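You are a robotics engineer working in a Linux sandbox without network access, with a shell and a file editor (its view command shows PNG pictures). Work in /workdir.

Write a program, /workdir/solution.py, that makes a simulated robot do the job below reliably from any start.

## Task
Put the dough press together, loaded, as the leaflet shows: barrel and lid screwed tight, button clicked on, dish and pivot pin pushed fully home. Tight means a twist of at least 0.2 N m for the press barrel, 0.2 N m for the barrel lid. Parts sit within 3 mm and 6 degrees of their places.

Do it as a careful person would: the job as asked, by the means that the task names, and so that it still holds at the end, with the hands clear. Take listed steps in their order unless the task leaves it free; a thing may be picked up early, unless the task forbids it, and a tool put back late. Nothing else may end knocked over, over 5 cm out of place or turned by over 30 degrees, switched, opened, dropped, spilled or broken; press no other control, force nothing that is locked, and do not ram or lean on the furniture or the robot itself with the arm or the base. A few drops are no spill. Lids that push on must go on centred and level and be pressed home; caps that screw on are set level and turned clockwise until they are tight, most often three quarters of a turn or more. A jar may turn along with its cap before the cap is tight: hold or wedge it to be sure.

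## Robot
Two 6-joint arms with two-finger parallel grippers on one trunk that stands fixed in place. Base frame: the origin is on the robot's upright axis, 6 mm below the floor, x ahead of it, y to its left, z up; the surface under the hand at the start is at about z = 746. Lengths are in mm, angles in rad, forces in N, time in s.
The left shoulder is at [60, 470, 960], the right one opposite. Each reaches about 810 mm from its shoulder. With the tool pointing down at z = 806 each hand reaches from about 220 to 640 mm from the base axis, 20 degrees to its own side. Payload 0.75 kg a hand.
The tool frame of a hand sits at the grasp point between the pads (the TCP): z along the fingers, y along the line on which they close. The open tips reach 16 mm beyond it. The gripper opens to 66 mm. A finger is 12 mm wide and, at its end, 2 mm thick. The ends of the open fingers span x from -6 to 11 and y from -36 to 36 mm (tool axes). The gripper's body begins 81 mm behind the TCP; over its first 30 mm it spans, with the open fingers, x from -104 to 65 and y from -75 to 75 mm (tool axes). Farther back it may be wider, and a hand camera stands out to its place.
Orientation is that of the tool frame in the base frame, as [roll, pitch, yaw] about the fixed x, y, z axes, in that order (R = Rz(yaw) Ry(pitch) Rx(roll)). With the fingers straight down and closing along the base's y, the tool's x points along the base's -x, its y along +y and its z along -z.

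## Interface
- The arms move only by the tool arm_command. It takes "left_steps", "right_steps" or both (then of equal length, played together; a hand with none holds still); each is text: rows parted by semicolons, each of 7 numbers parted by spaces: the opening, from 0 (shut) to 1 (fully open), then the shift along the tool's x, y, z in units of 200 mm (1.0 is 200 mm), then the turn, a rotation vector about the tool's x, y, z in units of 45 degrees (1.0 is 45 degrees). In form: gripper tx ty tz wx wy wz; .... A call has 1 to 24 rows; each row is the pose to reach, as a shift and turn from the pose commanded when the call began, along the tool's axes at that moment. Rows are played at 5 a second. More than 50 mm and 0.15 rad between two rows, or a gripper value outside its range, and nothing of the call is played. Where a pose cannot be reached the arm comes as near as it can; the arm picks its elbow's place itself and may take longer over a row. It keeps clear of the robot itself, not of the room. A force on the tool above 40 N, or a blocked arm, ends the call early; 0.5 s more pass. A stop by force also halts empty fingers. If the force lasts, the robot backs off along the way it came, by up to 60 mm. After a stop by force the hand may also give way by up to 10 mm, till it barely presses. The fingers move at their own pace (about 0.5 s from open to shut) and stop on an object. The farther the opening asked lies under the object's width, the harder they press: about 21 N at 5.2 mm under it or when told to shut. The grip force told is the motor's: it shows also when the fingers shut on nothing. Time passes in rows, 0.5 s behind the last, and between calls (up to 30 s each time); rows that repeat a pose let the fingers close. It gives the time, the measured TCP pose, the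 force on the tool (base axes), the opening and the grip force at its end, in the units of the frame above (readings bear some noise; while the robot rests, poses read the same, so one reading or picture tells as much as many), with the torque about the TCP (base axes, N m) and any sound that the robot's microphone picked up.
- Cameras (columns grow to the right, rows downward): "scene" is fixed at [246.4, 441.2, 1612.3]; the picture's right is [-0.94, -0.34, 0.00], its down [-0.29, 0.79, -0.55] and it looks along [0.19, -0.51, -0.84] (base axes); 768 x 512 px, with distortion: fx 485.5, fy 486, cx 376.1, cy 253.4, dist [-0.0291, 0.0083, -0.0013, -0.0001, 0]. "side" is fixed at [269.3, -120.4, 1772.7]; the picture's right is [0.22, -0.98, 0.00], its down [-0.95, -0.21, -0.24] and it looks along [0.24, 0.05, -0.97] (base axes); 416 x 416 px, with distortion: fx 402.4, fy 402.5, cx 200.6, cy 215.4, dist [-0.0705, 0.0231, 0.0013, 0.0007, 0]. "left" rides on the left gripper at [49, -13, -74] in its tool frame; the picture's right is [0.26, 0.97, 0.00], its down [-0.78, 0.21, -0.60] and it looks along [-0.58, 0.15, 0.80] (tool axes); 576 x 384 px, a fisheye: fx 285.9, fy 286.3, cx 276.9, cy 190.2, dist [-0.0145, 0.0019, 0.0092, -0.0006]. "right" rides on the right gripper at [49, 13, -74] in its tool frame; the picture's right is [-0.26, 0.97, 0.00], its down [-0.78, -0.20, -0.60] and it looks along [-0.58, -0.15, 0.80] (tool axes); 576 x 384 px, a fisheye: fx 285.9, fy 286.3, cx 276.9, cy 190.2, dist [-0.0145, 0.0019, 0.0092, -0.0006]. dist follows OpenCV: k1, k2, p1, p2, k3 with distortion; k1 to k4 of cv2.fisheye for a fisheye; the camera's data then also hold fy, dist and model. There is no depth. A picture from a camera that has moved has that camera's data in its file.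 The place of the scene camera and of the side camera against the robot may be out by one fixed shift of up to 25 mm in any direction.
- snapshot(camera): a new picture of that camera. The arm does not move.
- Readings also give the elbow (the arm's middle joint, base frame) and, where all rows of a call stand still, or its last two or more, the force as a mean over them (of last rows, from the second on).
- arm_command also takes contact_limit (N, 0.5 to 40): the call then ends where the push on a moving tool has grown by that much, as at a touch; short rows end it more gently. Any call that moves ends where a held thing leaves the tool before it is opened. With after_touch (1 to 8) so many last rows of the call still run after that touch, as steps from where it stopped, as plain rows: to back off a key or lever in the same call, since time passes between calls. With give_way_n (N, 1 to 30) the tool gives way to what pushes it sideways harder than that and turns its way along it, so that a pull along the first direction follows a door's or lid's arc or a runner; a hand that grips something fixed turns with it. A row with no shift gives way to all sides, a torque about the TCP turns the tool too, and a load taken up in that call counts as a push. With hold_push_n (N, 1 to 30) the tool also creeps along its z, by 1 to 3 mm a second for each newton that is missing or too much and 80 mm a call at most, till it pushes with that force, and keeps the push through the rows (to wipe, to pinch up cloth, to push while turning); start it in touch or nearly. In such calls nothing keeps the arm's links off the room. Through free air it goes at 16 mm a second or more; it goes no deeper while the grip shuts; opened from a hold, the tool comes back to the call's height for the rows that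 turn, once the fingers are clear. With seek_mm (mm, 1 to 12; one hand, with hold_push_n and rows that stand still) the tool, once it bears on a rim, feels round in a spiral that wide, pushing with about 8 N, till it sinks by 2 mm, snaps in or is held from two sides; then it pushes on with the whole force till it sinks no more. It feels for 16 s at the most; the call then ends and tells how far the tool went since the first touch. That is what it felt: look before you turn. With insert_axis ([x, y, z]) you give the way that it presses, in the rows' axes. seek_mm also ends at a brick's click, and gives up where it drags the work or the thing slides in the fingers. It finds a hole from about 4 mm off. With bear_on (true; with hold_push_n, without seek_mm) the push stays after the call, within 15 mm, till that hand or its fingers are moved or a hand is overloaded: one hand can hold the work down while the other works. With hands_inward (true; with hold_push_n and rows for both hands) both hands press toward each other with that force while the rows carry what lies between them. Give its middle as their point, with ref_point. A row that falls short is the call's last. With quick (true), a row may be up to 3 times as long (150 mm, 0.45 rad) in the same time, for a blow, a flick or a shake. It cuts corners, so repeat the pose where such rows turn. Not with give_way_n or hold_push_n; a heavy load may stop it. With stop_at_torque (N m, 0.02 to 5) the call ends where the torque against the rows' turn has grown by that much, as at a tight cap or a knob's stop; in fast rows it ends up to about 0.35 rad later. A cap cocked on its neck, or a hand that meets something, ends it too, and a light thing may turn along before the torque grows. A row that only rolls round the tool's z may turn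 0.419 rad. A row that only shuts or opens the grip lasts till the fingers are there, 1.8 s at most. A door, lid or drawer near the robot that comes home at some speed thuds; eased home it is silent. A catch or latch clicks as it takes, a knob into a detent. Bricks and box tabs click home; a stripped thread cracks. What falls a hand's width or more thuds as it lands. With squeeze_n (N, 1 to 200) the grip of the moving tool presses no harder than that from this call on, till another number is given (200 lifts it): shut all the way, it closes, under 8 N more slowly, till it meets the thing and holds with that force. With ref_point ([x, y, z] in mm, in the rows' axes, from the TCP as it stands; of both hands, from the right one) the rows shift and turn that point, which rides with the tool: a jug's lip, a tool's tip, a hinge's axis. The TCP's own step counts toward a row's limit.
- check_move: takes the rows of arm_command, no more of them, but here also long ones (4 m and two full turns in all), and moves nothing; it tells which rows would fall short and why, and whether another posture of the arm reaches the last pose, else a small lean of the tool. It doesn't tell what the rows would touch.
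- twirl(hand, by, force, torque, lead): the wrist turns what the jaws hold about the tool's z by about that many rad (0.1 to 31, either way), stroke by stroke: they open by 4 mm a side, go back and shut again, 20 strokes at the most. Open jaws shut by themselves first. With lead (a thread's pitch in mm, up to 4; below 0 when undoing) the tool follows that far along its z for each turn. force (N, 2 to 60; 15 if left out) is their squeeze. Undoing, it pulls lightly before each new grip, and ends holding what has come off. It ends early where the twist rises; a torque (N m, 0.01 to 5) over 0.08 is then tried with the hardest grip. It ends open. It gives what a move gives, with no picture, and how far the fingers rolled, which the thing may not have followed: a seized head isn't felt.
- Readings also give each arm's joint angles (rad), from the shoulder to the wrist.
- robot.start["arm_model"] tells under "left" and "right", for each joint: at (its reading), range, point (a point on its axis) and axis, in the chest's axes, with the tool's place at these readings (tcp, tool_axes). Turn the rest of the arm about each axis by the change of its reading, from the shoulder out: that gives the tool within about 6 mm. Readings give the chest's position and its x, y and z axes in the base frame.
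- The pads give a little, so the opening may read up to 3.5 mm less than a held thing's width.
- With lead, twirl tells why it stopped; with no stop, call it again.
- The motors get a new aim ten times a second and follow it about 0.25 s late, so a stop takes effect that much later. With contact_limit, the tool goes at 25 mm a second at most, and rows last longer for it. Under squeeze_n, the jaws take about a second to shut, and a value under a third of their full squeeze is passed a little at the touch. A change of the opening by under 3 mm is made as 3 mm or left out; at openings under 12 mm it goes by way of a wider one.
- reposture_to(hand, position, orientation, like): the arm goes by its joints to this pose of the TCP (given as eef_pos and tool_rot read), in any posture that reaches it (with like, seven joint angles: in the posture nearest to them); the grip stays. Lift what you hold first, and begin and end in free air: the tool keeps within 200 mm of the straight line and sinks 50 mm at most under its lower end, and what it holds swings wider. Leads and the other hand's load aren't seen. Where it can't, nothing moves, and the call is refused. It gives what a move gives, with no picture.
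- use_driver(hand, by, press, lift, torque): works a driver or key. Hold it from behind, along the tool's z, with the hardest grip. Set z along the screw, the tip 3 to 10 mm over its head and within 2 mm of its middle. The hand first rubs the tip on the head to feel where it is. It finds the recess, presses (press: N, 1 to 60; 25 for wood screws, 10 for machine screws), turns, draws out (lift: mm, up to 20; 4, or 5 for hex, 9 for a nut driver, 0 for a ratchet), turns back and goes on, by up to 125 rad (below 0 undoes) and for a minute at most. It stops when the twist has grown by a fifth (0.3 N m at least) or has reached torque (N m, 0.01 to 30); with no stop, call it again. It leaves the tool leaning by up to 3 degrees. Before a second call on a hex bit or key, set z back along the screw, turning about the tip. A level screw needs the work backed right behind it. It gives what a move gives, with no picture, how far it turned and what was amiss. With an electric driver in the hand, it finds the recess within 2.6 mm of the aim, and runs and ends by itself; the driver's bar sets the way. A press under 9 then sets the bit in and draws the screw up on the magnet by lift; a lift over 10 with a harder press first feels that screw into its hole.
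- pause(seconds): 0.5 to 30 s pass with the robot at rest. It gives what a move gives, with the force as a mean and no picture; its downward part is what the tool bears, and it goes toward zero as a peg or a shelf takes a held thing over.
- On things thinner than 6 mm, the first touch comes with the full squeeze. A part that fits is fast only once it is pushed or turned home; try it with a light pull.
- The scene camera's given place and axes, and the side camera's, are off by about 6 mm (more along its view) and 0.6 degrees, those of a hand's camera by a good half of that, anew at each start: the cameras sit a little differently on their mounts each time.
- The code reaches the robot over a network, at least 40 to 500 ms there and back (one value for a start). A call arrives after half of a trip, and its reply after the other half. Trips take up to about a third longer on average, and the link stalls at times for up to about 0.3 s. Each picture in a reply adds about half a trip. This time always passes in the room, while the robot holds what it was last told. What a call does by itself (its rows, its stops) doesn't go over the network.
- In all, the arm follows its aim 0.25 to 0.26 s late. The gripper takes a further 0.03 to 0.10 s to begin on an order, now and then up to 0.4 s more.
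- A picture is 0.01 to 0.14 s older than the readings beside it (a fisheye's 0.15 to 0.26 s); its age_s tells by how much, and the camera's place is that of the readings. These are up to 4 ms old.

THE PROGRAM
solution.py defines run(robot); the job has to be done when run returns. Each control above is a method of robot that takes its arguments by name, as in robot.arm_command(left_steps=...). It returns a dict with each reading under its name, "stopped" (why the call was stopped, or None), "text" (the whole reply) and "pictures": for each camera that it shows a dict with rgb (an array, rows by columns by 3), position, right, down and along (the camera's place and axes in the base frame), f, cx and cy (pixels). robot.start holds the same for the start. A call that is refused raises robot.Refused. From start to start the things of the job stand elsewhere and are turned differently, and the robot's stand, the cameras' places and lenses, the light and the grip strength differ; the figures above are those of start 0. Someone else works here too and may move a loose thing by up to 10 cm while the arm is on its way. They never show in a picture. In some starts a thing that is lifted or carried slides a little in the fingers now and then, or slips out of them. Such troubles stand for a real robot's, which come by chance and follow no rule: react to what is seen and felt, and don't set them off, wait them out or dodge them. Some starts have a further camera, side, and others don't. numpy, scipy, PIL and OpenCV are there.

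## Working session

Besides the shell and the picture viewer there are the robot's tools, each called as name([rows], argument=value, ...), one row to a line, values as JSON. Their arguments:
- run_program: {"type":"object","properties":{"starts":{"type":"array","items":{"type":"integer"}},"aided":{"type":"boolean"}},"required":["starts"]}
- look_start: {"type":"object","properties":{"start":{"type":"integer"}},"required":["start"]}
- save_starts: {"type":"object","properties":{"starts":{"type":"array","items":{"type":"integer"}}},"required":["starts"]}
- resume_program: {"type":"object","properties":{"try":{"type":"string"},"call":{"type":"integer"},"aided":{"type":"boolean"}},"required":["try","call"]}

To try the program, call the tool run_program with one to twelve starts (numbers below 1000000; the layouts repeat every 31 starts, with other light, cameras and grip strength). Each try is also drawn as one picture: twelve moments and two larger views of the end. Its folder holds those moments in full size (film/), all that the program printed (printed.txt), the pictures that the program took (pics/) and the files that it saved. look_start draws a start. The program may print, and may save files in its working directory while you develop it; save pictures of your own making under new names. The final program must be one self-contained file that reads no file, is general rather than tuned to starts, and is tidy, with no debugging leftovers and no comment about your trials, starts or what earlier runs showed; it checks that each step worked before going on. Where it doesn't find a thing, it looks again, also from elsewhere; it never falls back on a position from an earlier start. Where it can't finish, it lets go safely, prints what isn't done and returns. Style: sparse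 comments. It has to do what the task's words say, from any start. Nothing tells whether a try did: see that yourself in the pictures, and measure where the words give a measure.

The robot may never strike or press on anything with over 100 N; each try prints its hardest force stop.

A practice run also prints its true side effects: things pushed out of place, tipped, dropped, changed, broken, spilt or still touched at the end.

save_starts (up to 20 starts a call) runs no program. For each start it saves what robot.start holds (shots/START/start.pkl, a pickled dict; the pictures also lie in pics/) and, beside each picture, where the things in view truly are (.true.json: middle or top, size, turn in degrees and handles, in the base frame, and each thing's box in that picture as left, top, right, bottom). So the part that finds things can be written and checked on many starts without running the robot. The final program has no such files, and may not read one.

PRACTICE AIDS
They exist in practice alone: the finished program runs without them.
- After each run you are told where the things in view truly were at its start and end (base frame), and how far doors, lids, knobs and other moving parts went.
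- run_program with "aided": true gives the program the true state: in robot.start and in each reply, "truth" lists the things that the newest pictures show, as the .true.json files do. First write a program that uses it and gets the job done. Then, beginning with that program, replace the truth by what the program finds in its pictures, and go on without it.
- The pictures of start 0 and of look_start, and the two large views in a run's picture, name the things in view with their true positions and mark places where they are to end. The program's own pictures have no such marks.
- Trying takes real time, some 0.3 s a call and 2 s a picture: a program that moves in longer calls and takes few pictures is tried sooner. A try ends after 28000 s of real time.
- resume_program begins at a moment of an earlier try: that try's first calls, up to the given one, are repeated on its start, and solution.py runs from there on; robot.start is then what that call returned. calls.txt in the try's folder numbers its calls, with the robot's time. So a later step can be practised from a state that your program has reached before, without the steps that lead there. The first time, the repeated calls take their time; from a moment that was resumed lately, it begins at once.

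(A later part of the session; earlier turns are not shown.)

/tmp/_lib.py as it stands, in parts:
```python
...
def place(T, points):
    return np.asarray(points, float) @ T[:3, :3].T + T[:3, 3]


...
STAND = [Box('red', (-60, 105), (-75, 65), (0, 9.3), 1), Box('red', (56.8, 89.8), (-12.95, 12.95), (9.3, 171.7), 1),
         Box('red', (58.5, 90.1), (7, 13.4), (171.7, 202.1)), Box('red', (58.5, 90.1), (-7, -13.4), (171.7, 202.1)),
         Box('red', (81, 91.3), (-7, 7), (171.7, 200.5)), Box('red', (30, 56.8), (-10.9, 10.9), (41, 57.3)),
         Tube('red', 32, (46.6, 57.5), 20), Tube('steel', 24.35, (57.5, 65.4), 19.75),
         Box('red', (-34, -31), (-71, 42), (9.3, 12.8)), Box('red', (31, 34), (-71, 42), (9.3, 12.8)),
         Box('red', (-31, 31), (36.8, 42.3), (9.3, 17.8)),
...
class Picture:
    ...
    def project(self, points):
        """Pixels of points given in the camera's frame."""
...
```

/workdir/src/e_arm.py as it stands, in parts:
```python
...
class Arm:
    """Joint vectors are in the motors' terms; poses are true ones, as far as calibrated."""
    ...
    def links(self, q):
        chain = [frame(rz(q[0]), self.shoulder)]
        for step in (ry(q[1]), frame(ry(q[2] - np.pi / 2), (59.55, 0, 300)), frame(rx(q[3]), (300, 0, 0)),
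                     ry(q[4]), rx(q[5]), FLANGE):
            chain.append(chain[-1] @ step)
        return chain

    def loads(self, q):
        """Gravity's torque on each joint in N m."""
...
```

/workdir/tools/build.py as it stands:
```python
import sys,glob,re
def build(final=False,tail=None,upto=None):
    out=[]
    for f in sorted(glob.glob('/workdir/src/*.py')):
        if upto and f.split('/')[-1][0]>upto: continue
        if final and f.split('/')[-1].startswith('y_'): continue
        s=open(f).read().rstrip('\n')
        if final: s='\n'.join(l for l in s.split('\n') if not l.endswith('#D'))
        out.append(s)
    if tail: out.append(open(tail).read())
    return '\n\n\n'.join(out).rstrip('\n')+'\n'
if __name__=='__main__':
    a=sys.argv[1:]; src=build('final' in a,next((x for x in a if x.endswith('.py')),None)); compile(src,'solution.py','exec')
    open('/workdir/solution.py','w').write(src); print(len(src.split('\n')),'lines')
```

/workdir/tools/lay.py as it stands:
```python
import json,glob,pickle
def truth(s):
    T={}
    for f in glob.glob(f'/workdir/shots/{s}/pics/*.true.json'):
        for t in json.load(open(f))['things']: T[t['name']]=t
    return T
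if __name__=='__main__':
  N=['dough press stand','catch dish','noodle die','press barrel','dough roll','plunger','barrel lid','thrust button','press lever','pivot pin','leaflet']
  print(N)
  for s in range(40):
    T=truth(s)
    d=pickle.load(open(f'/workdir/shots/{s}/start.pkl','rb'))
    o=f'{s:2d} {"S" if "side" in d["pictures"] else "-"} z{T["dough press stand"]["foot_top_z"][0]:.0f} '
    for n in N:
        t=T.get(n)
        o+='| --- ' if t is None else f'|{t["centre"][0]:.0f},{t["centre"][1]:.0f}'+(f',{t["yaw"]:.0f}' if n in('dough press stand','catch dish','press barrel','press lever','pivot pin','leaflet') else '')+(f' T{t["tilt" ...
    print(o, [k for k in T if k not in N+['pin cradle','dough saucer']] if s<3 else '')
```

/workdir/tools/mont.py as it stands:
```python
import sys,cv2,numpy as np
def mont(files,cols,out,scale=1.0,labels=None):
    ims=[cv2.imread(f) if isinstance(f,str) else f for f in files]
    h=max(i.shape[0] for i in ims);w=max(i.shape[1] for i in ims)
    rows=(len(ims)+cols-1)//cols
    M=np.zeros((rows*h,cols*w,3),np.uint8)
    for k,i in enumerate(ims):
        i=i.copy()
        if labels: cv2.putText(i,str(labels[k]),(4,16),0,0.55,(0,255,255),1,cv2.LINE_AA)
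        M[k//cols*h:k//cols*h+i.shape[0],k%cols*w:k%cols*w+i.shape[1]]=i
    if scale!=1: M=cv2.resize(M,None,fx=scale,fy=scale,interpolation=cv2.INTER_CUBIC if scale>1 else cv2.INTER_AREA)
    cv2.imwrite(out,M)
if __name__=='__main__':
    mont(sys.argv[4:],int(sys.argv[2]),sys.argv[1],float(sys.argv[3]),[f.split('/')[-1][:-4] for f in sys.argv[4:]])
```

run_program(starts=[12,22,6], aided=true)

```text
start 12: the program ran to its end; ended at 265 s after 139 calls; force stops 0; side effects: none; picture: runs/008_start12/film.png
truly, at the start (base frame, mm): dough press stand middle [387.0, 135.0, 837.0], turned -178.0 degrees; catch dish middle [261.0, 389.0, 743.0], turned -77.0 degrees; noodle die middle [262.0, 137.0, 742.0], turned -176.0 degrees; dough roll middle [449.0, 292.0, 759.0], turned -70.0 degrees; plunger middle [236.0, 20.0, 763.0], turned 158.0 degrees; press lever middle [513.0, -140.0, 746.0], turned -88.0 degrees; pivot pin middle [394.0, -117.0, 748.0], turned -112.0 degrees; press barrel middle [306.0, 280.0, 763.0], turned -174.0 degrees; barrel lid middle [418.0, -13.0, 744.0], turned 161.0 degrees; thrust button middle [205.0, -91.0, 743.0], turned 168.0 degrees; dough saucer middle [449.0, 292.0, 741.0], turned -70.0 degrees; pin cradle middle [391.0, -117.0, 742.0], turned -111.0 degrees; leaflet middle [675.0, 182.0, 867.0], turned -102.0 degrees; folded teal t-shirt middle [374.0, 583.0, 764.0]; folded grey t-shirt middle [369.0, 576.0, 744.0]
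truly, at the end (base frame, mm): dough press stand middle [434.0, 98.0, 837.0], turned -177.0 degrees; catch dish middle [261.0, 389.0, 743.0], turned -77.0 degrees; noodle die middle [262.0, 137.0, 742.0], turned -176.0 degrees; dough roll middle [449.0, 292.0, 759.0], turned -70.0 degrees; plunger middle [236.0, 20.0, 763.0], turned 158.0 degrees; press lever middle [513.0, -140.0, 746.0], turned -88.0 degrees; pivot pin middle [394.0, -117.0, 748.0], turned -112.0 degrees; press barrel middle [306.0, 280.0, 763.0], turned -174.0 degrees; barrel lid middle [418.0, -13.0, 744.0], turned 161.0 degrees; thrust button middle [205.0, -91.0, 743.0], turned 168.0 degrees; leaflet middle [675.0, 182.0, 867.0], turned -102.0 degrees; dough saucer middle [449.0, 292.0, 741.0], turned -70.0 degrees; pink tray middle [320.0, -511.0, 749.0], turned -88.0 degrees; folded teal t-shirt middle [374.0, 583.0, 764.0]; blue tiffin tin middle [514.0, -408.0, 755.0], turned 2.0 degrees; folded grey t-shirt middle [369.0, 576.0, 744.0]
True
True
park [-3.01 26.12 -3.61 -1.94 -5.54 -1.5 ]
park [ 5.21 22.19 -1.34  0.96 -8.78  5.84]
skip
left score 0.76 True 2.4608417482854206 [-0.06  1.03  0.96  2.23  4.21  4.9   0.01  0.03 -0.06 -0.09  0.01 -0.    0.01 -0.03 -0.01  0.03] [ 408.6   133.55  735.59 -310.15]
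left score 0.72 False 436.9121721451063 [-0.06  1.03  0.96  2.23  4.21  4.9   0.01  0.03 -0.06 -0.09  0.01 -0.    0.01 -0.03 -0.01  0.03] [ 408.6   133.55  735.59 -310.15]
left score 0.80 False 220.07074123789997 [-0.06  1.03  0.96  2.23  4.21  4.9   0.01  0.03 -0.06 -0.09  0.01 -0.    0.01 -0.03 -0.01  0.03] [ 408.6   133.55  735.59 -310.15]
left score 0.82 False 377.85279496531473 [-0.06  1.03  0.96  2.23  4.21  4.9   0.01  0.03 -0.06 -0.09  0.01 -0.    0.01 -0.03 -0.01  0.03] [ 408.6   133.55  735.59 -310.15]
skip
left score 0.18 False 377.85279496531473 [-0.06  1.03  0.96  2.23  4.21  4.9   0.01  0.03 -0.06 -0.09  0.01 -0.    0.01 -0.03 -0.01  0.03] [ 408.6   133.55  735.59 -310.15]
left score 0.69 False 384.52596706339295 [-0.06  1.03  0.96  2.23  4.21  4.9   0.01  0.03 -0.06 -0.09  0.01 -0.    0.01 -0.03 -0.01  0.03] [ 408.6   133.55  735.59 -310.15]
skip catch dish
skip noodle die
skip dough roll
skip dough roll
skip press barrel
skip
right score 0.17 False 384.52596706339295 [0. 0. 0. 0. 0. 0. 0. 0. 0. 0. 0. 0. 0. 0. 0. 0.] [ 408.6   133.55  735.59 -310.15]
right score 0.16 False 384.52596706339295 [0. 0. 0. 0. 0. 0. 0. 0. 0. 0. 0. 0. 0. 0. 0. 0.] [ 408.6   133.55  735.59 -310.15]
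skip
right score 0.13 False 384.52596706339295 [0. 0. 0. 0. 0. 0. 0. 0. 0. 0. 0. 0. 0. 0. 0. 0.] [ 408.6   133.55  735.59 -310.15]
skip
skip
right score 0.20 False 384.52596706339295 [0. 0. 0. 0. 0. 0. 0. 0. 0. 0. 0. 0. 0. 0. 0. 0.] [ 408.6   133.55  735.59 -310.15]
skip plunger
skip press lever
skip pivot pin
skip barrel lid
skip thrust button

start 22: the program ran to its end; ended at 221 s after 125 calls; force stops 0; side effects: none; picture: runs/008_start22/film.png
truly, at the start (base frame, mm): dough press stand middle [486.0, 87.0, 841.0], turned 91.0 degrees; catch dish middle [377.0, 326.0, 747.0], turned -98.0 degrees; noodle die middle [270.0, 254.0, 746.0], turned 124.0 degrees; dough roll middle [505.0, 271.0, 763.0], turned -106.0 degrees; plunger middle [362.0, -61.0, 767.0], turned 121.0 degrees; press lever middle [519.0, -200.0, 750.0], turned -109.0 degrees; pivot pin middle [375.0, -186.0, 752.0], turned -129.0 degrees; press barrel middle [307.0, 105.0, 767.0], turned -83.0 degrees; barrel lid middle [264.0, -122.0, 748.0], turned -63.0 degrees; thrust button middle [377.0, 201.0, 747.0], turned -122.0 degrees; blue tiffin tin middle [492.0, -456.0, 759.0], turned -5.0 degrees; pink tray middle [286.0, -533.0, 753.0], turned -95.0 degrees; tiffin lid middle [477.0, -616.0, 752.0], turned -95.0 degrees; pin cradle middle [372.0, -185.0, 746.0], turned -128.0 degrees; dough saucer middle [505.0, 271.0, 745.0], turned -106.0 degrees
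truly, at the end (base frame, mm): dough press stand middle [487.0, 85.0, 841.0], turned 91.0 degrees; catch dish middle [377.0, 326.0, 747.0], turned -98.0 degrees; noodle die middle [270.0, 254.0, 746.0], turned 124.0 degrees; dough roll middle [505.0, 271.0, 763.0], turned -106.0 degrees; plunger middle [362.0, -61.0, 767.0], turned 121.0 degrees; press lever middle [519.0, -200.0, 750.0], turned -109.0 degrees; pivot pin middle [375.0, -186.0, 752.0], turned -129.0 degrees; press barrel middle [307.0, 105.0, 767.0], turned -83.0 degrees; barrel lid middle [264.0, -122.0, 748.0], turned -63.0 degrees; thrust button middle [377.0, 201.0, 747.0], turned -122.0 degrees; pink tray middle [286.0, -533.0, 753.0], turned -95.0 degrees; folded teal t-shirt middle [484.0, 544.0, 768.0]; blue tiffin tin middle [492.0, -456.0, 759.0], turned -5.0 degrees; folded grey t-shirt middle [478.0, 538.0, 748.0]; dough saucer middle [505.0, 271.0, 745.0], turned -106.0 degrees; pin cradle middle [372.0, -185.0, 746.0], turned -128.0 degrees
True
True
park [-5.11 25.73 -1.46  3.02  2.95 -3.25]
park [-7.47 22.69 -1.75 -0.76 -6.51 -7.12]
skip
left score 0.80 True 0.38689054746663865 [ 0.36  0.11  0.07  0.34  1.23 -1.16  0.    0.   -0.01 -0.02  0.02  0.01  0.04 -0.   -0.01 -0.01] [476.72  58.16 742.32 156.97]
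left score 0.84 True 1.2501194622284217 [ 0.15 -0.05  0.66 -0.33  1.8  -2.32 -0.    0.03 -0.2   0.   -0.17  0.44  0.2  -0.14 -0.01 -0.01] [475.48  63.87 740.27 158.44]
left score 0.83 True 3.364105898127585 [ 0.14  0.16  0.21 -0.2   2.03 -2.54  0.01  0.01 -0.65 -0.03 -0.94  0.42  0.06 -0.34  0.29 -0.02] [477.03  63.04 741.33 158.48]
left score 0.87 True 5.79061955623805 [ 0.11  0.44 -0.13 -0.14  2.06 -2.36  0.02  0.01 -0.45 -0.46 -0.55  0.27  0.28 -0.28  0.08 -0.02] [477.21  62.46 740.74 158.21]
skip
skip
skip
skip catch dish
skip noodle die
skip dough roll
skip press barrel
skip thrust button
skip
right score 0.80 True 3.931281119390281 [-2.33 -0.27 -0.18  6.79  0.86 -0.03 -0.01 -0.01 -0.2   0.    0.25 -0.04 -0.16 -0.02 -0.1  -0.  ] [480.35  66.82 741.1  159.12]
right score 0.83 True 3.0253187330051157 [-1.78 -0.58  0.3   6.84 -0.28  0.59 -0.02  0.01  0.36  0.01  0.59  0.17 -0.71 -0.27 -0.02  0.  ] [479.88  67.02 741.06 159.  ]
skip
right score 0.88 True 2.2755261489311978 [-1.74 -0.59  0.25  6.89 -0.28  0.54 -0.02  0.04  0.35  0.28  0.79  0.15 -0.77 -0.35 -0.16  0.  ] [479.23  66.97 741.26 158.87]
skip
skip
right score 0.78 True 1.674748660691693 [-1.72 -0.81  0.42  6.9  -0.37  0.68 -0.02  0.06  0.59  0.57  0.64  0.29 -0.81 -0.25 -0.14  0.  ] [478.84  66.64 741.2  158.77]
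skip plunger
skip press lever
skip pivot pin
skip barrel lid

start 6: the program ran to its end; ended at 246 s after 132 calls; force stops 0; side effects: none; picture: runs/008_start6/film.png
truly, at the start (base frame, mm): dough press stand middle [546.0, 27.0, 844.0], turned -85.0 degrees; catch dish middle [291.0, 255.0, 749.0], turned 170.0 degrees; noodle die middle [402.0, 37.0, 748.0], turned -41.0 degrees; dough roll middle [423.0, 233.0, 766.0], turned -104.0 degrees; plunger middle [291.0, -33.0, 769.0], turned -118.0 degrees; press lever middle [516.0, -252.0, 752.0], turned -76.0 degrees; pivot pin middle [314.0, -253.0, 755.0], turned -89.0 degrees; press barrel middle [270.0, 64.0, 769.0], turned 158.0 degrees; barrel lid middle [398.0, -176.0, 750.0], turned -109.0 degrees; thrust button middle [289.0, -144.0, 749.0], turned 148.0 degrees; pin cradle middle [312.0, -254.0, 749.0], turned -88.0 degrees; dough saucer middle [423.0, 233.0, 747.0], turned -104.0 degrees
truly, at the end (base frame, mm): dough press stand middle [546.0, 27.0, 844.0], turned -85.0 degrees; catch dish middle [291.0, 255.0, 749.0], turned 170.0 degrees; noodle die middle [402.0, 37.0, 748.0], turned -41.0 degrees; dough roll middle [423.0, 233.0, 766.0], turned -104.0 degrees; plunger middle [291.0, -33.0, 769.0], turned -118.0 degrees; press lever middle [516.0, -252.0, 752.0], turned -76.0 degrees; pivot pin middle [314.0, -253.0, 755.0], turned -89.0 degrees; press barrel middle [270.0, 64.0, 769.0], turned 158.0 degrees; barrel lid middle [398.0, -176.0, 750.0], turned -109.0 degrees; thrust button middle [289.0, -144.0, 749.0], turned 148.0 degrees; folded teal t-shirt middle [459.0, 478.0, 770.0]; folded grey t-shirt middle [453.0, 472.0, 750.0]; pin cradle middle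 [312.0, -254.0, 749.0], turned -88.0 degrees; pink tray middle [295.0, -604.0, 756.0], turned -93.0 degrees; blue tiffin tin middle [499.0, -521.0, 762.0], turned -3.0 degrees; dough saucer middle [423.0, 233.0, 747.0], turned -104.0 degrees
True
True
park [-6.25 24.42 -4.37 -0.01  6.55 -6.78]
park [10.37 21.33  0.83 -4.01  0.17  5.48]
skip
left score 0.78 True 0.6690328189947363 [-0.4  -0.25 -0.4   2.05 -1.91 -0.7  -0.01 -0.02 -0.06  0.    0.04 -0.01  0.01  0.01 -0.03 -0.  ] [ 555.85   54.8   744.66 -146.88]
left score 0.86 True 0.8550036643249229 [-0.38 -0.06  0.09  3.49 -2.61 -1.71 -0.01 -0.    0.09 -0.01 -0.   -0.07  0.06  0.04  0.02 -0.01] [ 556.93   53.87  744.15 -147.3 ]
left score 0.88 True 0.5075860236289761 [-0.38 -0.05  0.34  3.44 -2.65 -1.65 -0.02 -0.01  0.15  0.12 -0.12 -0.1  -0.09  0.05  0.04 -0.01] [ 556.65   54.11  744.31 -147.29]
left score 0.86 True 1.0986022772107165 [-0.4  -0.07  0.27  3.44 -2.59 -1.77 -0.02  0.    0.22  0.5   0.31 -0.15 -0.04 -0.09 -0.03 -0.01] [ 556.43   54.61  743.86 -147.1 ]
skip
left score 0.74 True 1.552028677103116 [-0.39 -0.15  0.56  3.36 -2.71 -1.81 -0.02 -0.    0.47  0.46  0.02 -0.34  0.19 -0.14 -0.01 -0.01] [ 556.07   54.63  743.43 -147.  ]
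skip
skip catch dish
skip noodle die
skip dough roll
skip press barrel
skip
right score 0.85 True 2.675349547701592 [-0.24  0.21 -0.51 -0.79  1.07 -6.59  0.01 -0.02  0.02  0.    0.15 -0.05  0.04 -0.02 -0.05 -0.04] [ 550.48   48.88  744.12 -148.3 ]
right score 0.80 True 0.40768022350250144 [-0.2   0.36 -0.72 -0.56  1.06 -6.52  0.01 -0.03  0.62 -0.    0.29  0.05 -0.14 -0.05  0.02 -0.04] [ 550.74   49.09  744.03 -148.25]
skip
right score 0.84 True 1.8346712396879143 [-0.2   0.53 -0.77 -0.47  0.97 -6.6   0.   -0.04  0.5   0.4  -0.35  0.16 -0.23 -0.1  -0.02 -0.04] [ 551.2    49.7   744.17 -148.11]
skip
right score 0.67 True 9.008427613921489 [-0.1   0.92 -0.98 -0.42  1.29 -6.42 -0.02 -0.08  0.17 -0.02  0.24  0.73 -0.94  0.08 -0.11 -0.04] [ 550.55   50.31  745.13 -148.26]
right score 0.75 True 7.591947136661072 [-0.09  1.26 -0.64 -0.36  1.22 -6.68 -0.06 -0.14 -0.26 -0.28  0.31  0.11 -0.75  0.01 -0.09 -0.04] [ 550.78   50.5   745.27 -148.15]
skip plunger
skip press lever
skip pivot pin
skip barrel lid
skip thrust button
```

```bash
cd /workdir; ls -la --time-style=full-iso runs/008_start*/log.pkl; head -20 runs/008_start12/calls.txt | cut -c1-150
```

```text
-rw-r--r-- 1 agent agent 28841315 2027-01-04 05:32:47.903685474 +0000 runs/008_start12/log.pkl
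-rw-r--r-- 1 agent agent 28099330 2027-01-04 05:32:19.187684101 +0000 runs/008_start22/log.pkl
-rw-r--r-- 1 agent agent 29453929 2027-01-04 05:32:31.499684690 +0000 runs/008_start6/log.pkl
1 1.5 s reposture_to
2 3.3 s reposture_to
3 3.5 s snapshot
4 3.8 s snapshot
5 6.9 s arm_command
6 8.4 s arm_command
7 8.7 s snapshot
8 13.1 s arm_command
9 14.6 s arm_command
10 14.8 s snapshot
11 17.0 s arm_command
12 18.6 s arm_command
13 18.8 s snapshot
14 22.4 s arm_command
15 24.0 s arm_command
16 24.2 s snapshot
17 30.0 s arm_command
18 34.4 s arm_command
19 35.7 s arm_command
20 36.1 s snapshot
```

View /workdir/runs/008_start12/film.png

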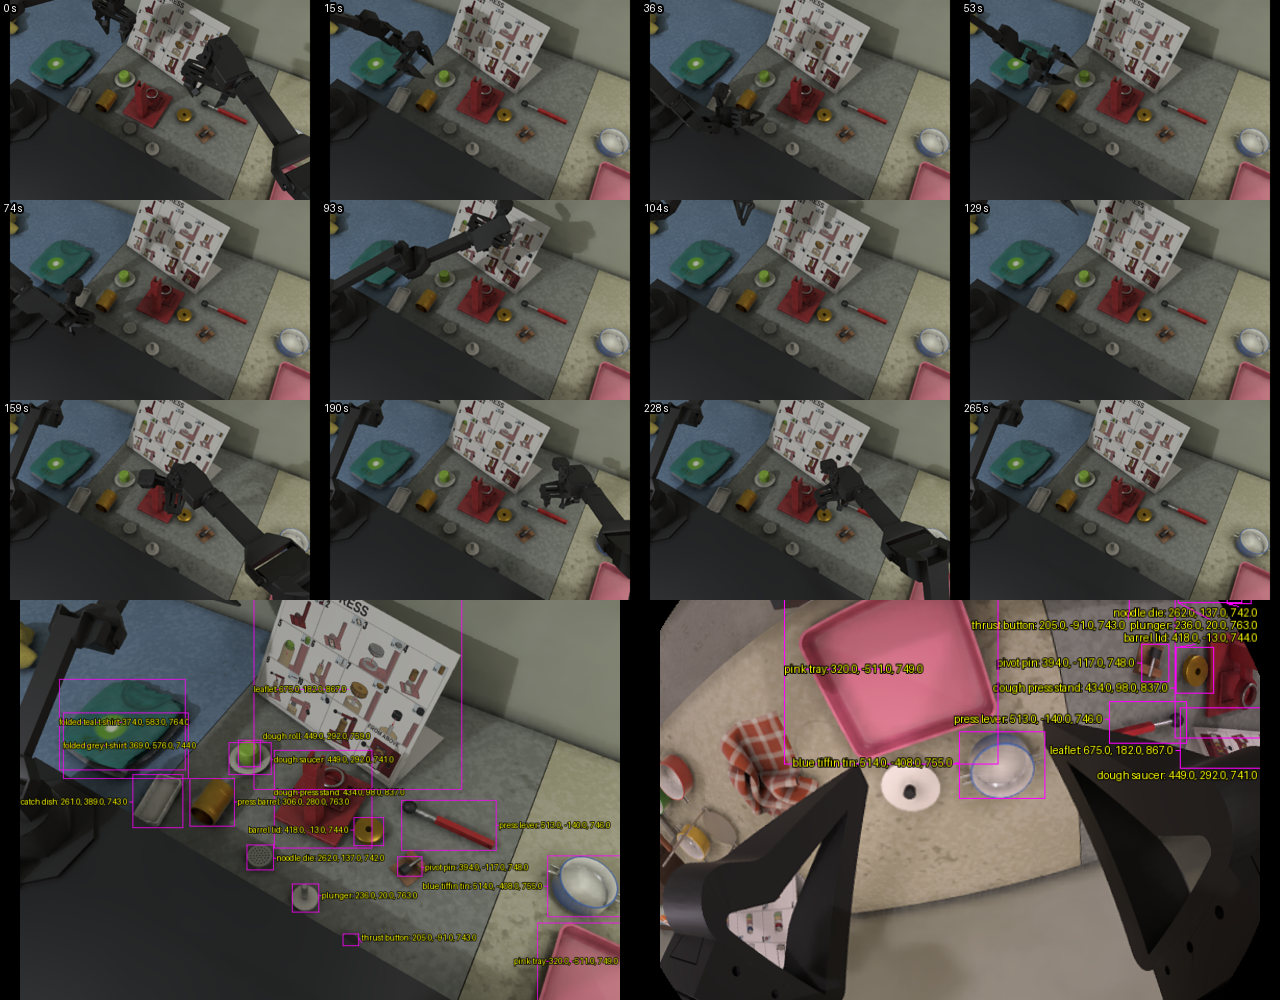

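```bash
cd /workdir
cat >> tools/L.py <<'E'
def log(run): return pickle.load(open(glob.glob(f'/workdir/runs/{run}')[0]+'/log.pkl','rb'))
class FakeRobot:
    def __init__(s,n): s.start=pickle.load(open(f'/workdir/shots/{n}/start.pkl','rb'))
E
cat > /tmp/fr.py <<'E'
import sys; sys.path.insert(0,'/workdir/tools')
from L import *
R=FakeRobot(0)
for run in sys.argv[1:]:
    L=[l for l in log(run) if l[0]=='move']
    for h in('left','right'):
        a=Arm(R,h); D=[(l[3][-1]-l[4],l[4]-l[2],a.loads(l[4]),l) for l in L if l[1]==h and len(l[3])<=5 and np.allclose(l[3][-1],l[3][-2 if len(l[3])>1 else -1])]
        e,d,g=(np.array(x) for x in list(zip(*D))[:3]); print(run,h,len(D))
        for j in range(6):
            m=(abs(d[:,j])>.006); s=np.sign(d[m,j]); A=np.c_[s,s*abs(g[m,j]),g[m,j]]
            if j in(0,5): A=A[:,:1]
            c=np.linalg.lstsq(A,e[m,j]*1e3,rcond=None)[0]; res=e[m,j]*1e3-A@c
            print('  j',j+1,m.sum(),'lag',c,'res %.1f'%res.std(),'g range %.1f %.1f'%(g[:,j].min(),g[:,j].max()),' +',(e[m,j][s>0]*1e3).round(0)[:9],' -',(e[m,j][s<0]*1e3).round(0)[:9])
E
python3 /tmp/fr.py 008_start12 008_start22 008_start6
```

```text
008_start12 left 12
  j 1 10 lag [79.39] res 387.6 g range 0.0 0.0  + [   6.  -12. -170.]  - [   -4.    -7.    -5.   -14.   287.     7. -1234.]
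  j 2 12 lag [366.18 -70.86 -25.03] res 126.4 g range 2.6 10.3  + [   2.    1.    6.  -22.   21. -645. -803.]  - [ -31.  -28.  -19.   -7. -213.]
  j 3 12 lag [-597.99   65.13  184.9 ] res 662.2 g range 1.4 4.8  + [   3.   -0.   -2.   20.  -14.  -13.  715. 1363.]  - [ -15.  206. 2054. 2091.]
  j 4 10 lag [-338.49 2612.82 2237.62] res 492.0 g range -0.3 0.3  + [   10.     5.     7.    18. -1385.   246.  1533.]  - [ -4.  48. 177.]
  j 5 9 lag [  499.86 -1375.27   785.24] res 441.7 g range -0.5 0.2  + [ 4. 39.]  - [   -3.     3.    -5.    -8.    14. -1385.  -798.]
  j 6 10 lag [439.89] res 1248.9 g range -0.0 0.0  + [   2.   25. -550. 3435. 2384. -953.]  - [ -6.  -9.  -9. -32.]
008_start12 right 21
  j 1 16 lag [-5.06] res 22.7 g range 0.0 0.0  + [ 4.  3.  4. 44. 44. 39. 39. 47.]  - [-4. -3. 43. 45. 43. 55. 54. 73.]
  j 2 21 lag [79.46 -5.82 -1.29] res 15.6 g range 3.6 10.7  + [-5. -6. -1. -8. -4. 40. 15. 11. 24.]  - [-46. -40.]
  j 3 20 lag [ 43.52 -10.    -2.96] res 15.5 g range 2.8 4.9  + [-4.  2. -2. -5. -6.  7. -2.  2.]  - [-14. -10. -16.  -8. -31. -13. -25. -22. -33.]
  j 4 17 lag [  -2.83 2628.63 2534.94] res 15.7 g range -0.3 0.3  + [  5.   6.   2.  25.  25.  19.  30. -12.]  - [ -8.  -1.   1. -49. -35. -14. -46. -34. -65.]
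  j 5 19 lag [ -9.98 158.32 -58.47] res 19.0 g range -0.4 0.3  + [  2.   4.  -3. -13. -23. -12. -62.]  - [ -4.   2.  -3.  -9. -30.  -7. -38. -26. -15.]
  j 6 15 lag [23.01] res 23.0 g range -0.0 0.0  + [ 8. -5. 45. 34. 44. 27. 76.]  - [ -2.  -2.   0. -30. -30. -27. -48.  23.]
008_start22 left 23
  j 1 18 lag [20.79] res 34.1 g range 0.0 0.0  + [  4.  -2.  -2. 117.  68.  43.  20.  76.]  - [ -4.  -3.  -2.  -4.  -4.  -1. -12. -46. -38.]
  j 2 21 lag [117.42 -17.71  -7.16] res 40.0 g range 3.3 9.5  + [  -1.   -4.    2.    2.   -0. -138.  -84.  -69. -102.]  - [ -38.  -35.  -23.  -37. -177.]
  j 3 21 lag [-73.09  20.45  23.07] res 57.3 g range 2.4 4.8  + [  3.   2.   9.   6.   4.   3.  64. 131.  78.]  - [-14.  -7. 147. 141. 148.]
  j 4 21 lag [-28.21 580.86 249.67] res 52.0 g range -0.3 0.3  + [ 13.   1.   1.   9. 154. 162.  58. 152.  21.]  - [ -8.   3.  -5.  -0.   1. -29.  37. -70.  44.]
  j 5 21 lag [-23.53 264.78 -85.25] res 46.1 g range -0.3 0.3  + [   4.   -1. -122.  -80.]  - [ -4.  -6.  -3. -12.  -1.  -7. -13. -32. -50.]
  j 6 20 lag [52.45] res 94.2 g range -0.0 0.0  + [ -0.  -2.   2.  -2. 182.   8. 155.   6. 137.]  - [ -10.   -3.   -1.   -7. -164. -205.  -27. -200.   57.]
008_start22 right 18
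  j 1 14 lag [2.32] res 10.8 g range 0.0 0.0  + [ 1.  4.  5.  2.  3.  4.  0. 29.]  - [-3. -4. -1. -3. -5. 32.]
  j 2 18 lag [24.99 -0.71 -2.59] res 6.8 g range 3.5 9.8  + [-6. -4. -3. -8. -4.  1.  1. -4. -7.]  - [-41. -40. -35.]
  j 3 18 lag [19.26 -3.39 -1.97] res 5.9 g range 2.7 4.9  + [-1. -0. -2. -1.  1.  5.  2. -3. -1.]  - [-13. -16. -18. -10. -24. -13. -10.  -1.]
  j 4 17 lag [ -5.3  168.33 122.76] res 8.0 g range -0.3 0.4  + [ 11.   4.   8.   2.   2.  -1.   6.   2. -21.]  - [-11.  -1.   2.  -5.  -3.  -7.  -1. -33.]
  j 5 18 lag [ 0.66  8.18 -6.08] res 4.1 g range -0.4 0.3  + [ 5.  6. -2. 10.  1. -9.]  - [ 0.  1.  1. -3. -3. -1. -6. -3. -0.]
  j 6 16 lag [1.61] res 8.7 g range -0.0 0.0  + [ 4. -1.  1. -6. -5.  3. 33.]  - [-7.  0.  0. -0. -3.  3. -2.  2.  9.]
008_start6 left 21
  j 1 19 lag [11.05] res 20.9 g range 0.0 0.0  + [  0.  -2. -23. -13. -21. -65.]  - [ -1.  -2.  -0.   0. -20. -43. -46. -32. -33.]
  j 2 19 lag [16.24  0.88 -3.03] res 10.9 g range 2.7 10.3  + [ -8.  -6.   0. -13.  -8.  15. -13. -10.  13.]  - [-46. -51. -24. -49.]
  j 3 20 lag [-22.02   6.53   5.42] res 21.8 g range 2.2 4.9  + [ 6.  5.  6.  6. -9. 32. 20. 32. 45.]  - [ -7. -18.  40.  54.  38.   5.]
  j 4 16 lag [  39.82 -125.3   -19.69] res 35.2 g range -0.3 0.3  + [11. -0. -2. -0. 52. 58. 76. 81. 59.]  - [-16.  62.  47.  54.  42.]
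  j 5 19 lag [ -3.88  82.57 -24.99] res 12.1 g range -0.4 0.3  + [  5. -29. -28. -12.]  - [ -8.  -3.  -8.  -5.  -8. -24. -14. -23. -28.]
  j 6 19 lag [25.96] res 22.3 g range -0.0 0.0  + [ 9.  0. 10.  1. 18.]  - [-14.  -1.   1.   4. -51. -72. -55. -15. -49.]
008_start6 right 22
  j 1 16 lag [-1.54] res 17.3 g range 0.0 0.0  + [2. 1. 3. 6. 4. 3. 3. 5.]  - [-5. -3. -6. -2. -1. -2.  0. 71.]
  j 2 21 lag [24.12 -0.72 -3.15] res 11.6 g range 3.5 10.0  + [ -9. -49.  -7.  -9.  -4.  -6.  -5.  -5.  -1.]  - [-56. -29. -23.]
  j 3 21 lag [15.13 -2.99 -1.3 ] res 3.8 g range 2.4 4.9  + [ 1.  3.  5.  5. -2. -4.  0.  2.  3.]  - [-12. -17.   3. -10.  -9. -10.  -3.]
  j 4 19 lag [ -11.24 1104.26 1048.55] res 11.0 g range -0.3 0.4  + [ 0.  3.  1.  5.  7.  1. -4.  5.  9.]  - [-2. -1. -8. -1. -8. -6. -0. -5.]
  j 5 21 lag [-0.48 10.33 -4.44] res 4.2 g range -0.4 0.3  + [  2.  -7.   1.   1.   6.   4. -14.]  - [-4. -3. -4. -5. -1. -5.  4. -4.  1.]
  j 6 19 lag [-0.95] res 6.3 g range -0.0 0.0  + [-5. -4. -5.  2.  3. -1. -3.  4. -0.]  - [ 3. -1.  2. -5. -3.  1. -4. -8.  0.]
```

```bash
cd /workdir; cat > /tmp/pv.py <<'E'
import sys; sys.path.insert(0,'/workdir/tools')
from L import *
def crops(run,names,W=150):
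    L=log(run); TR=L[-1][2]; out=[]
    for i,l in enumerate(L):
        if l[0]=='snap' and l[2] in names:
            p=Picture(l[3]['pictures'][l[1]]); cam=L[i+1][1]; c=p.project(place(inv(cam),TR[l[2]]['centre'])); W_=int(max(TR[l[2]]['size'])*.75*286/norm(place(inv(cam),TR[l[2]]['centre'])))+8
            im=cv2.getRectSubPix((255*(p.data['rgb'][:,:,::-1]/255.)**.7).astype(np.uint8),(2*W_,2*W_),tuple(map(float,c)))
            out.append(cv2.resize(im[::-1,::-1],(380,380),interpolation=cv2.INTER_CUBIC))
    return out
if __name__=='__main__':
    ims=[]
    for n in sys.argv[2:]: ims+=(crops(sys.argv[1],[n])+[np.zeros((380,380,3),np.uint8)]*4)[:4]
    mont(ims,4,'/workdir/v/m.png')
E
python3 /tmp/pv.py 008_start22 'noodle die' 'press barrel' 'barrel lid' 'plunger'
```

```text
(no output)
```

View /workdir/v/m.png

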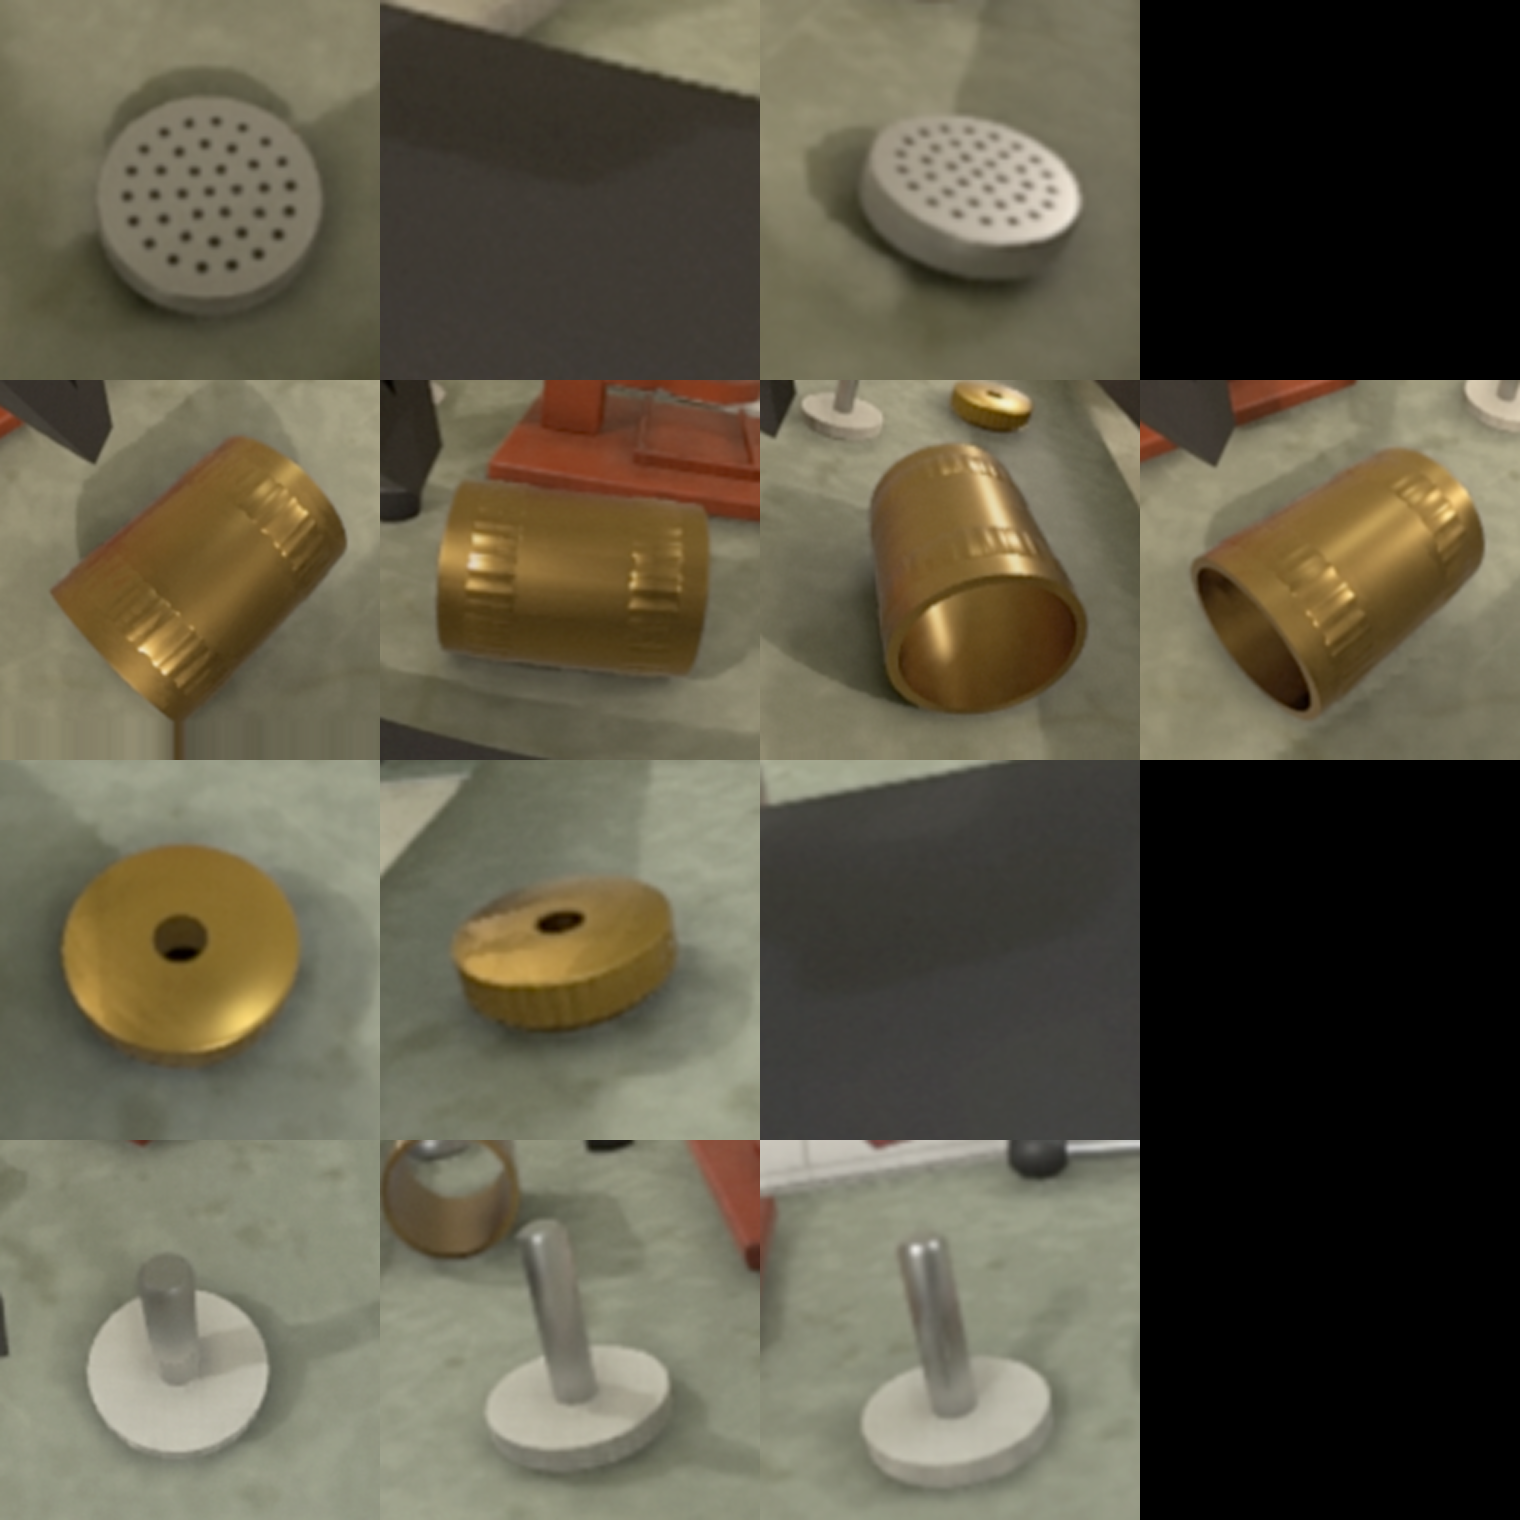

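```bash
cd /workdir; cat > /tmp/a.py <<'E'
import sys; sys.path.insert(0,'/workdir/tools')
from L import *
R=FakeRobot(0); A={h:Arm(R,h) for h in('left','right')}
for run in ('008_start12','008_start22','008_start6'):
    L=[l for l in log(run) if l[0]=='move']; n=0
    for i,l in enumerate(L):
        extra=[x for x in l[5]['text'].split('\n') if not x.startswith(('t:','left_','right_','chest'))]
        if extra: print(run,i,l[1],extra,l[5]['stopped'],'\n    to',l[3][-1],A[l[1]].links(l[3][-1])[-1][:3,3],'got',l[4])
E
python3 /tmp/a.py | cut -c1-330 | head -40
```

```text
008_start12 0 left ["left joints allow a turn about the tool's z of: [5.061, -0.873]"] None 
    to [-1.46  0.04  2.25  1.05  0.92 -2.04] [234.95 150.79 920.32] got [-1.45  0.04  2.24  1.03  0.93 -2.03]
008_start12 1 left ["left joints allow a turn about the tool's z of: [5.061, -0.873]"] None 
    to [-1.5   0.09  2.3   1.09  0.87 -2.08] [218.68 152.05 892.58] got [-1.5   0.09  2.29  1.08  0.87 -2.08]
008_start12 2 left ["left joints allow a turn about the tool's z of: [1.047, -5.061]"] None 
    to [-0.19 -0.    2.33 -1.1   0.82  2.01] [361.78 280.62 913.51] got [-0.19 -0.    2.32 -1.09  0.82  2.  ]
008_start12 3 left ["left joints allow a turn about the tool's z of: [0.873, -5.061]"] None 
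    to [-0.14  0.01  2.38 -1.14  0.8   2.05] [358.32 295.13 898.03] got [-0.15  0.01  2.38 -1.14  0.8   2.05]
008_start12 4 left ["left joints allow a turn about the tool's z of: [1.92, -4.014]"] None 
    to [-0.62 -0.16  1.95 -0.1   1.05  1.02] [ 343.47  243.49 1007.79] got [-0.62 -0.12  1.97 -0.11  1.05  1.03]
008_start12 5 left ["left joints allow a turn about the tool's z of: [2.094, -4.014]"] None 
    to [-0.67 -0.2   1.9  -0.06  1.1   0.97] [ 338.73  236.94 1040.13] got [-0.66 -0.17  1.92 -0.06  1.09  0.98]
008_start12 6 left ["left joints allow a turn about the tool's z of: [4.189, -1.92]"] None 
    to [-0.99 -0.19  1.94  0.05  1.   -1.14] [ 269.85  162.35 1027.65] got [-0.99 -0.17  1.94  0.05  1.01 -1.14]
008_start12 7 left ["left joints allow a turn about the tool's z of: [4.189, -1.745]"] None 
    to [-1.04 -0.21  1.96  0.07  0.98 -1.18] [ 259.35  156.3  1031.22] got [-1.03 -0.18  1.96  0.07  0.98 -1.18]
008_start12 8 left ["left joints allow a turn about the tool's z of: [1.92, -4.014]"] None 
    to [-1.31 -0.02  2.28  1.03  0.92  1.09] [276.33 192.31 928.53] got [-1.3  -0.02  2.28  1.01  0.93  1.08]
008_start12 9 left ["left joints allow a turn about the tool's z of: [0.175, -5.76]"] None 
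    to [-1.51  0.13  2.53  1.74  0.88  2.79] [231.62 159.35 885.15] got [-1.51  0.14  2.52  1.73  0.89  2.78]
008_start12 10 left ["left hand out of reach, approached as far as the arm can: row 3 (row 3: the arm would meet the robot's body; short by 9.0 mm and 0.052 rad)", "left joints allow a turn about the tool's z of: [0.175, 0.0]"] None 
    to [-1.55  0.18  2.57  1.79  0.86  2.83] [213.38 167.24 859.15] got [-1.54  0.17  2.55  1.77  0.87  2.81]
008_start12 11 left ["left joints allow a turn about the tool's z of: [1.92, -4.014]"] None 
    to [-0.94  0.04  2.08  0.67  0.89  1.06] [355.53 226.63 928.97] got [-0.92  0.06  2.11  0.65  0.87  1.06]
008_start12 12 left ["left joints allow a turn about the tool's z of: [3.665, -2.269]"] None 
    to [-0.45  0.01  1.99 -0.5   0.9  -0.75] [380.68 233.21 957.63] got [-0.41 -0.    2.01 -0.54  0.89 -0.72]
008_start12 13 left ["left joints allow a turn about the tool's z of: [5.585, -0.349]"] None 
    to [-0.14  0.15  2.55 -1.76  0.89 -2.61] [348.41 275.02 876.05] got [-0.13  0.16  2.56 -1.81  0.92 -2.58]
008_start12 14 left ["left joints allow a turn about the tool's z of: [5.76, -0.175]"] None 
    to [-0.11  0.16  2.59 -1.87  0.89 -2.77] [349.9  286.9  869.19] got [-0.1   0.18  2.61 -1.9   0.93 -2.75]
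008_start12 15 left ["left joints allow a turn about the tool's z of: [5.76, -0.175]"] None 
    to [-0.07  0.21  2.64 -1.91  0.89 -2.81] [341.49 303.99 847.82] got [-0.06  0.23  2.66 -1.96  0.93 -2.78]
008_start12 16 left ["left joints allow a turn about the tool's z of: [3.84, -2.094]"] None 
    to [-0.29  0.04  2.07 -0.65  0.9  -0.97] [390.99 272.71 933.2 ] got [-0.25  0.07  2.1  -0.71  0.9  -0.94]
008_start12 17 left ["left joints allow a turn about the tool's z of: [2.967, -2.967]"] None 
    to [-0.4  -0.27  2.63 -0.02  0.67 -0.07] [253.86 385.37 853.65] got [-0.38 -0.25  2.64 -0.08  0.66 -0.04]
008_start12 18 left ["left joints allow a turn about the tool's z of: [2.967, -2.967]"] None 
    to [-0.4  -0.32  2.68 -0.01  0.62 -0.07] [248.69 387.7  853.81] got [-0.37 -0.3   2.69 -0.09  0.61 -0.03]
008_start12 19 left ["left hand out of reach, approached as far as the arm can: row 21 (row 21: the arm would meet the robot's body; short by 22.0 mm and 0.122 rad)", "left joints allow a turn about the tool's z of: [0.0, 0.0]"] None 
    to [-1.63 -0.    2.57  0.6   0.99 -2.67] [145.5  300.5  841.69] got [-1.51 -0.02  2.44  0.49  0.97 -2.28]Traceback (most recent call last):
  File "/tmp/a.py", line 8, in <module>
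    if extra: print(run,i,l[1],extra,l[5]['stopped'],'\n    to',l[3][-1],A[l[1]].links(l[3][-1])[-1][:3,3],'got',l[4])
              ~~~~~^^^^^^^^^^^^^^^^^^^^^^^^^^^^^^^^^^^^^^^^^^^^^^^^^^^^^^^^^^^^^^^^^^^^^^^^^^^^^^^^^^^^^^^^^^^^^^^^^^^
BrokenPipeError: [Errno 32] Broken pipe
```

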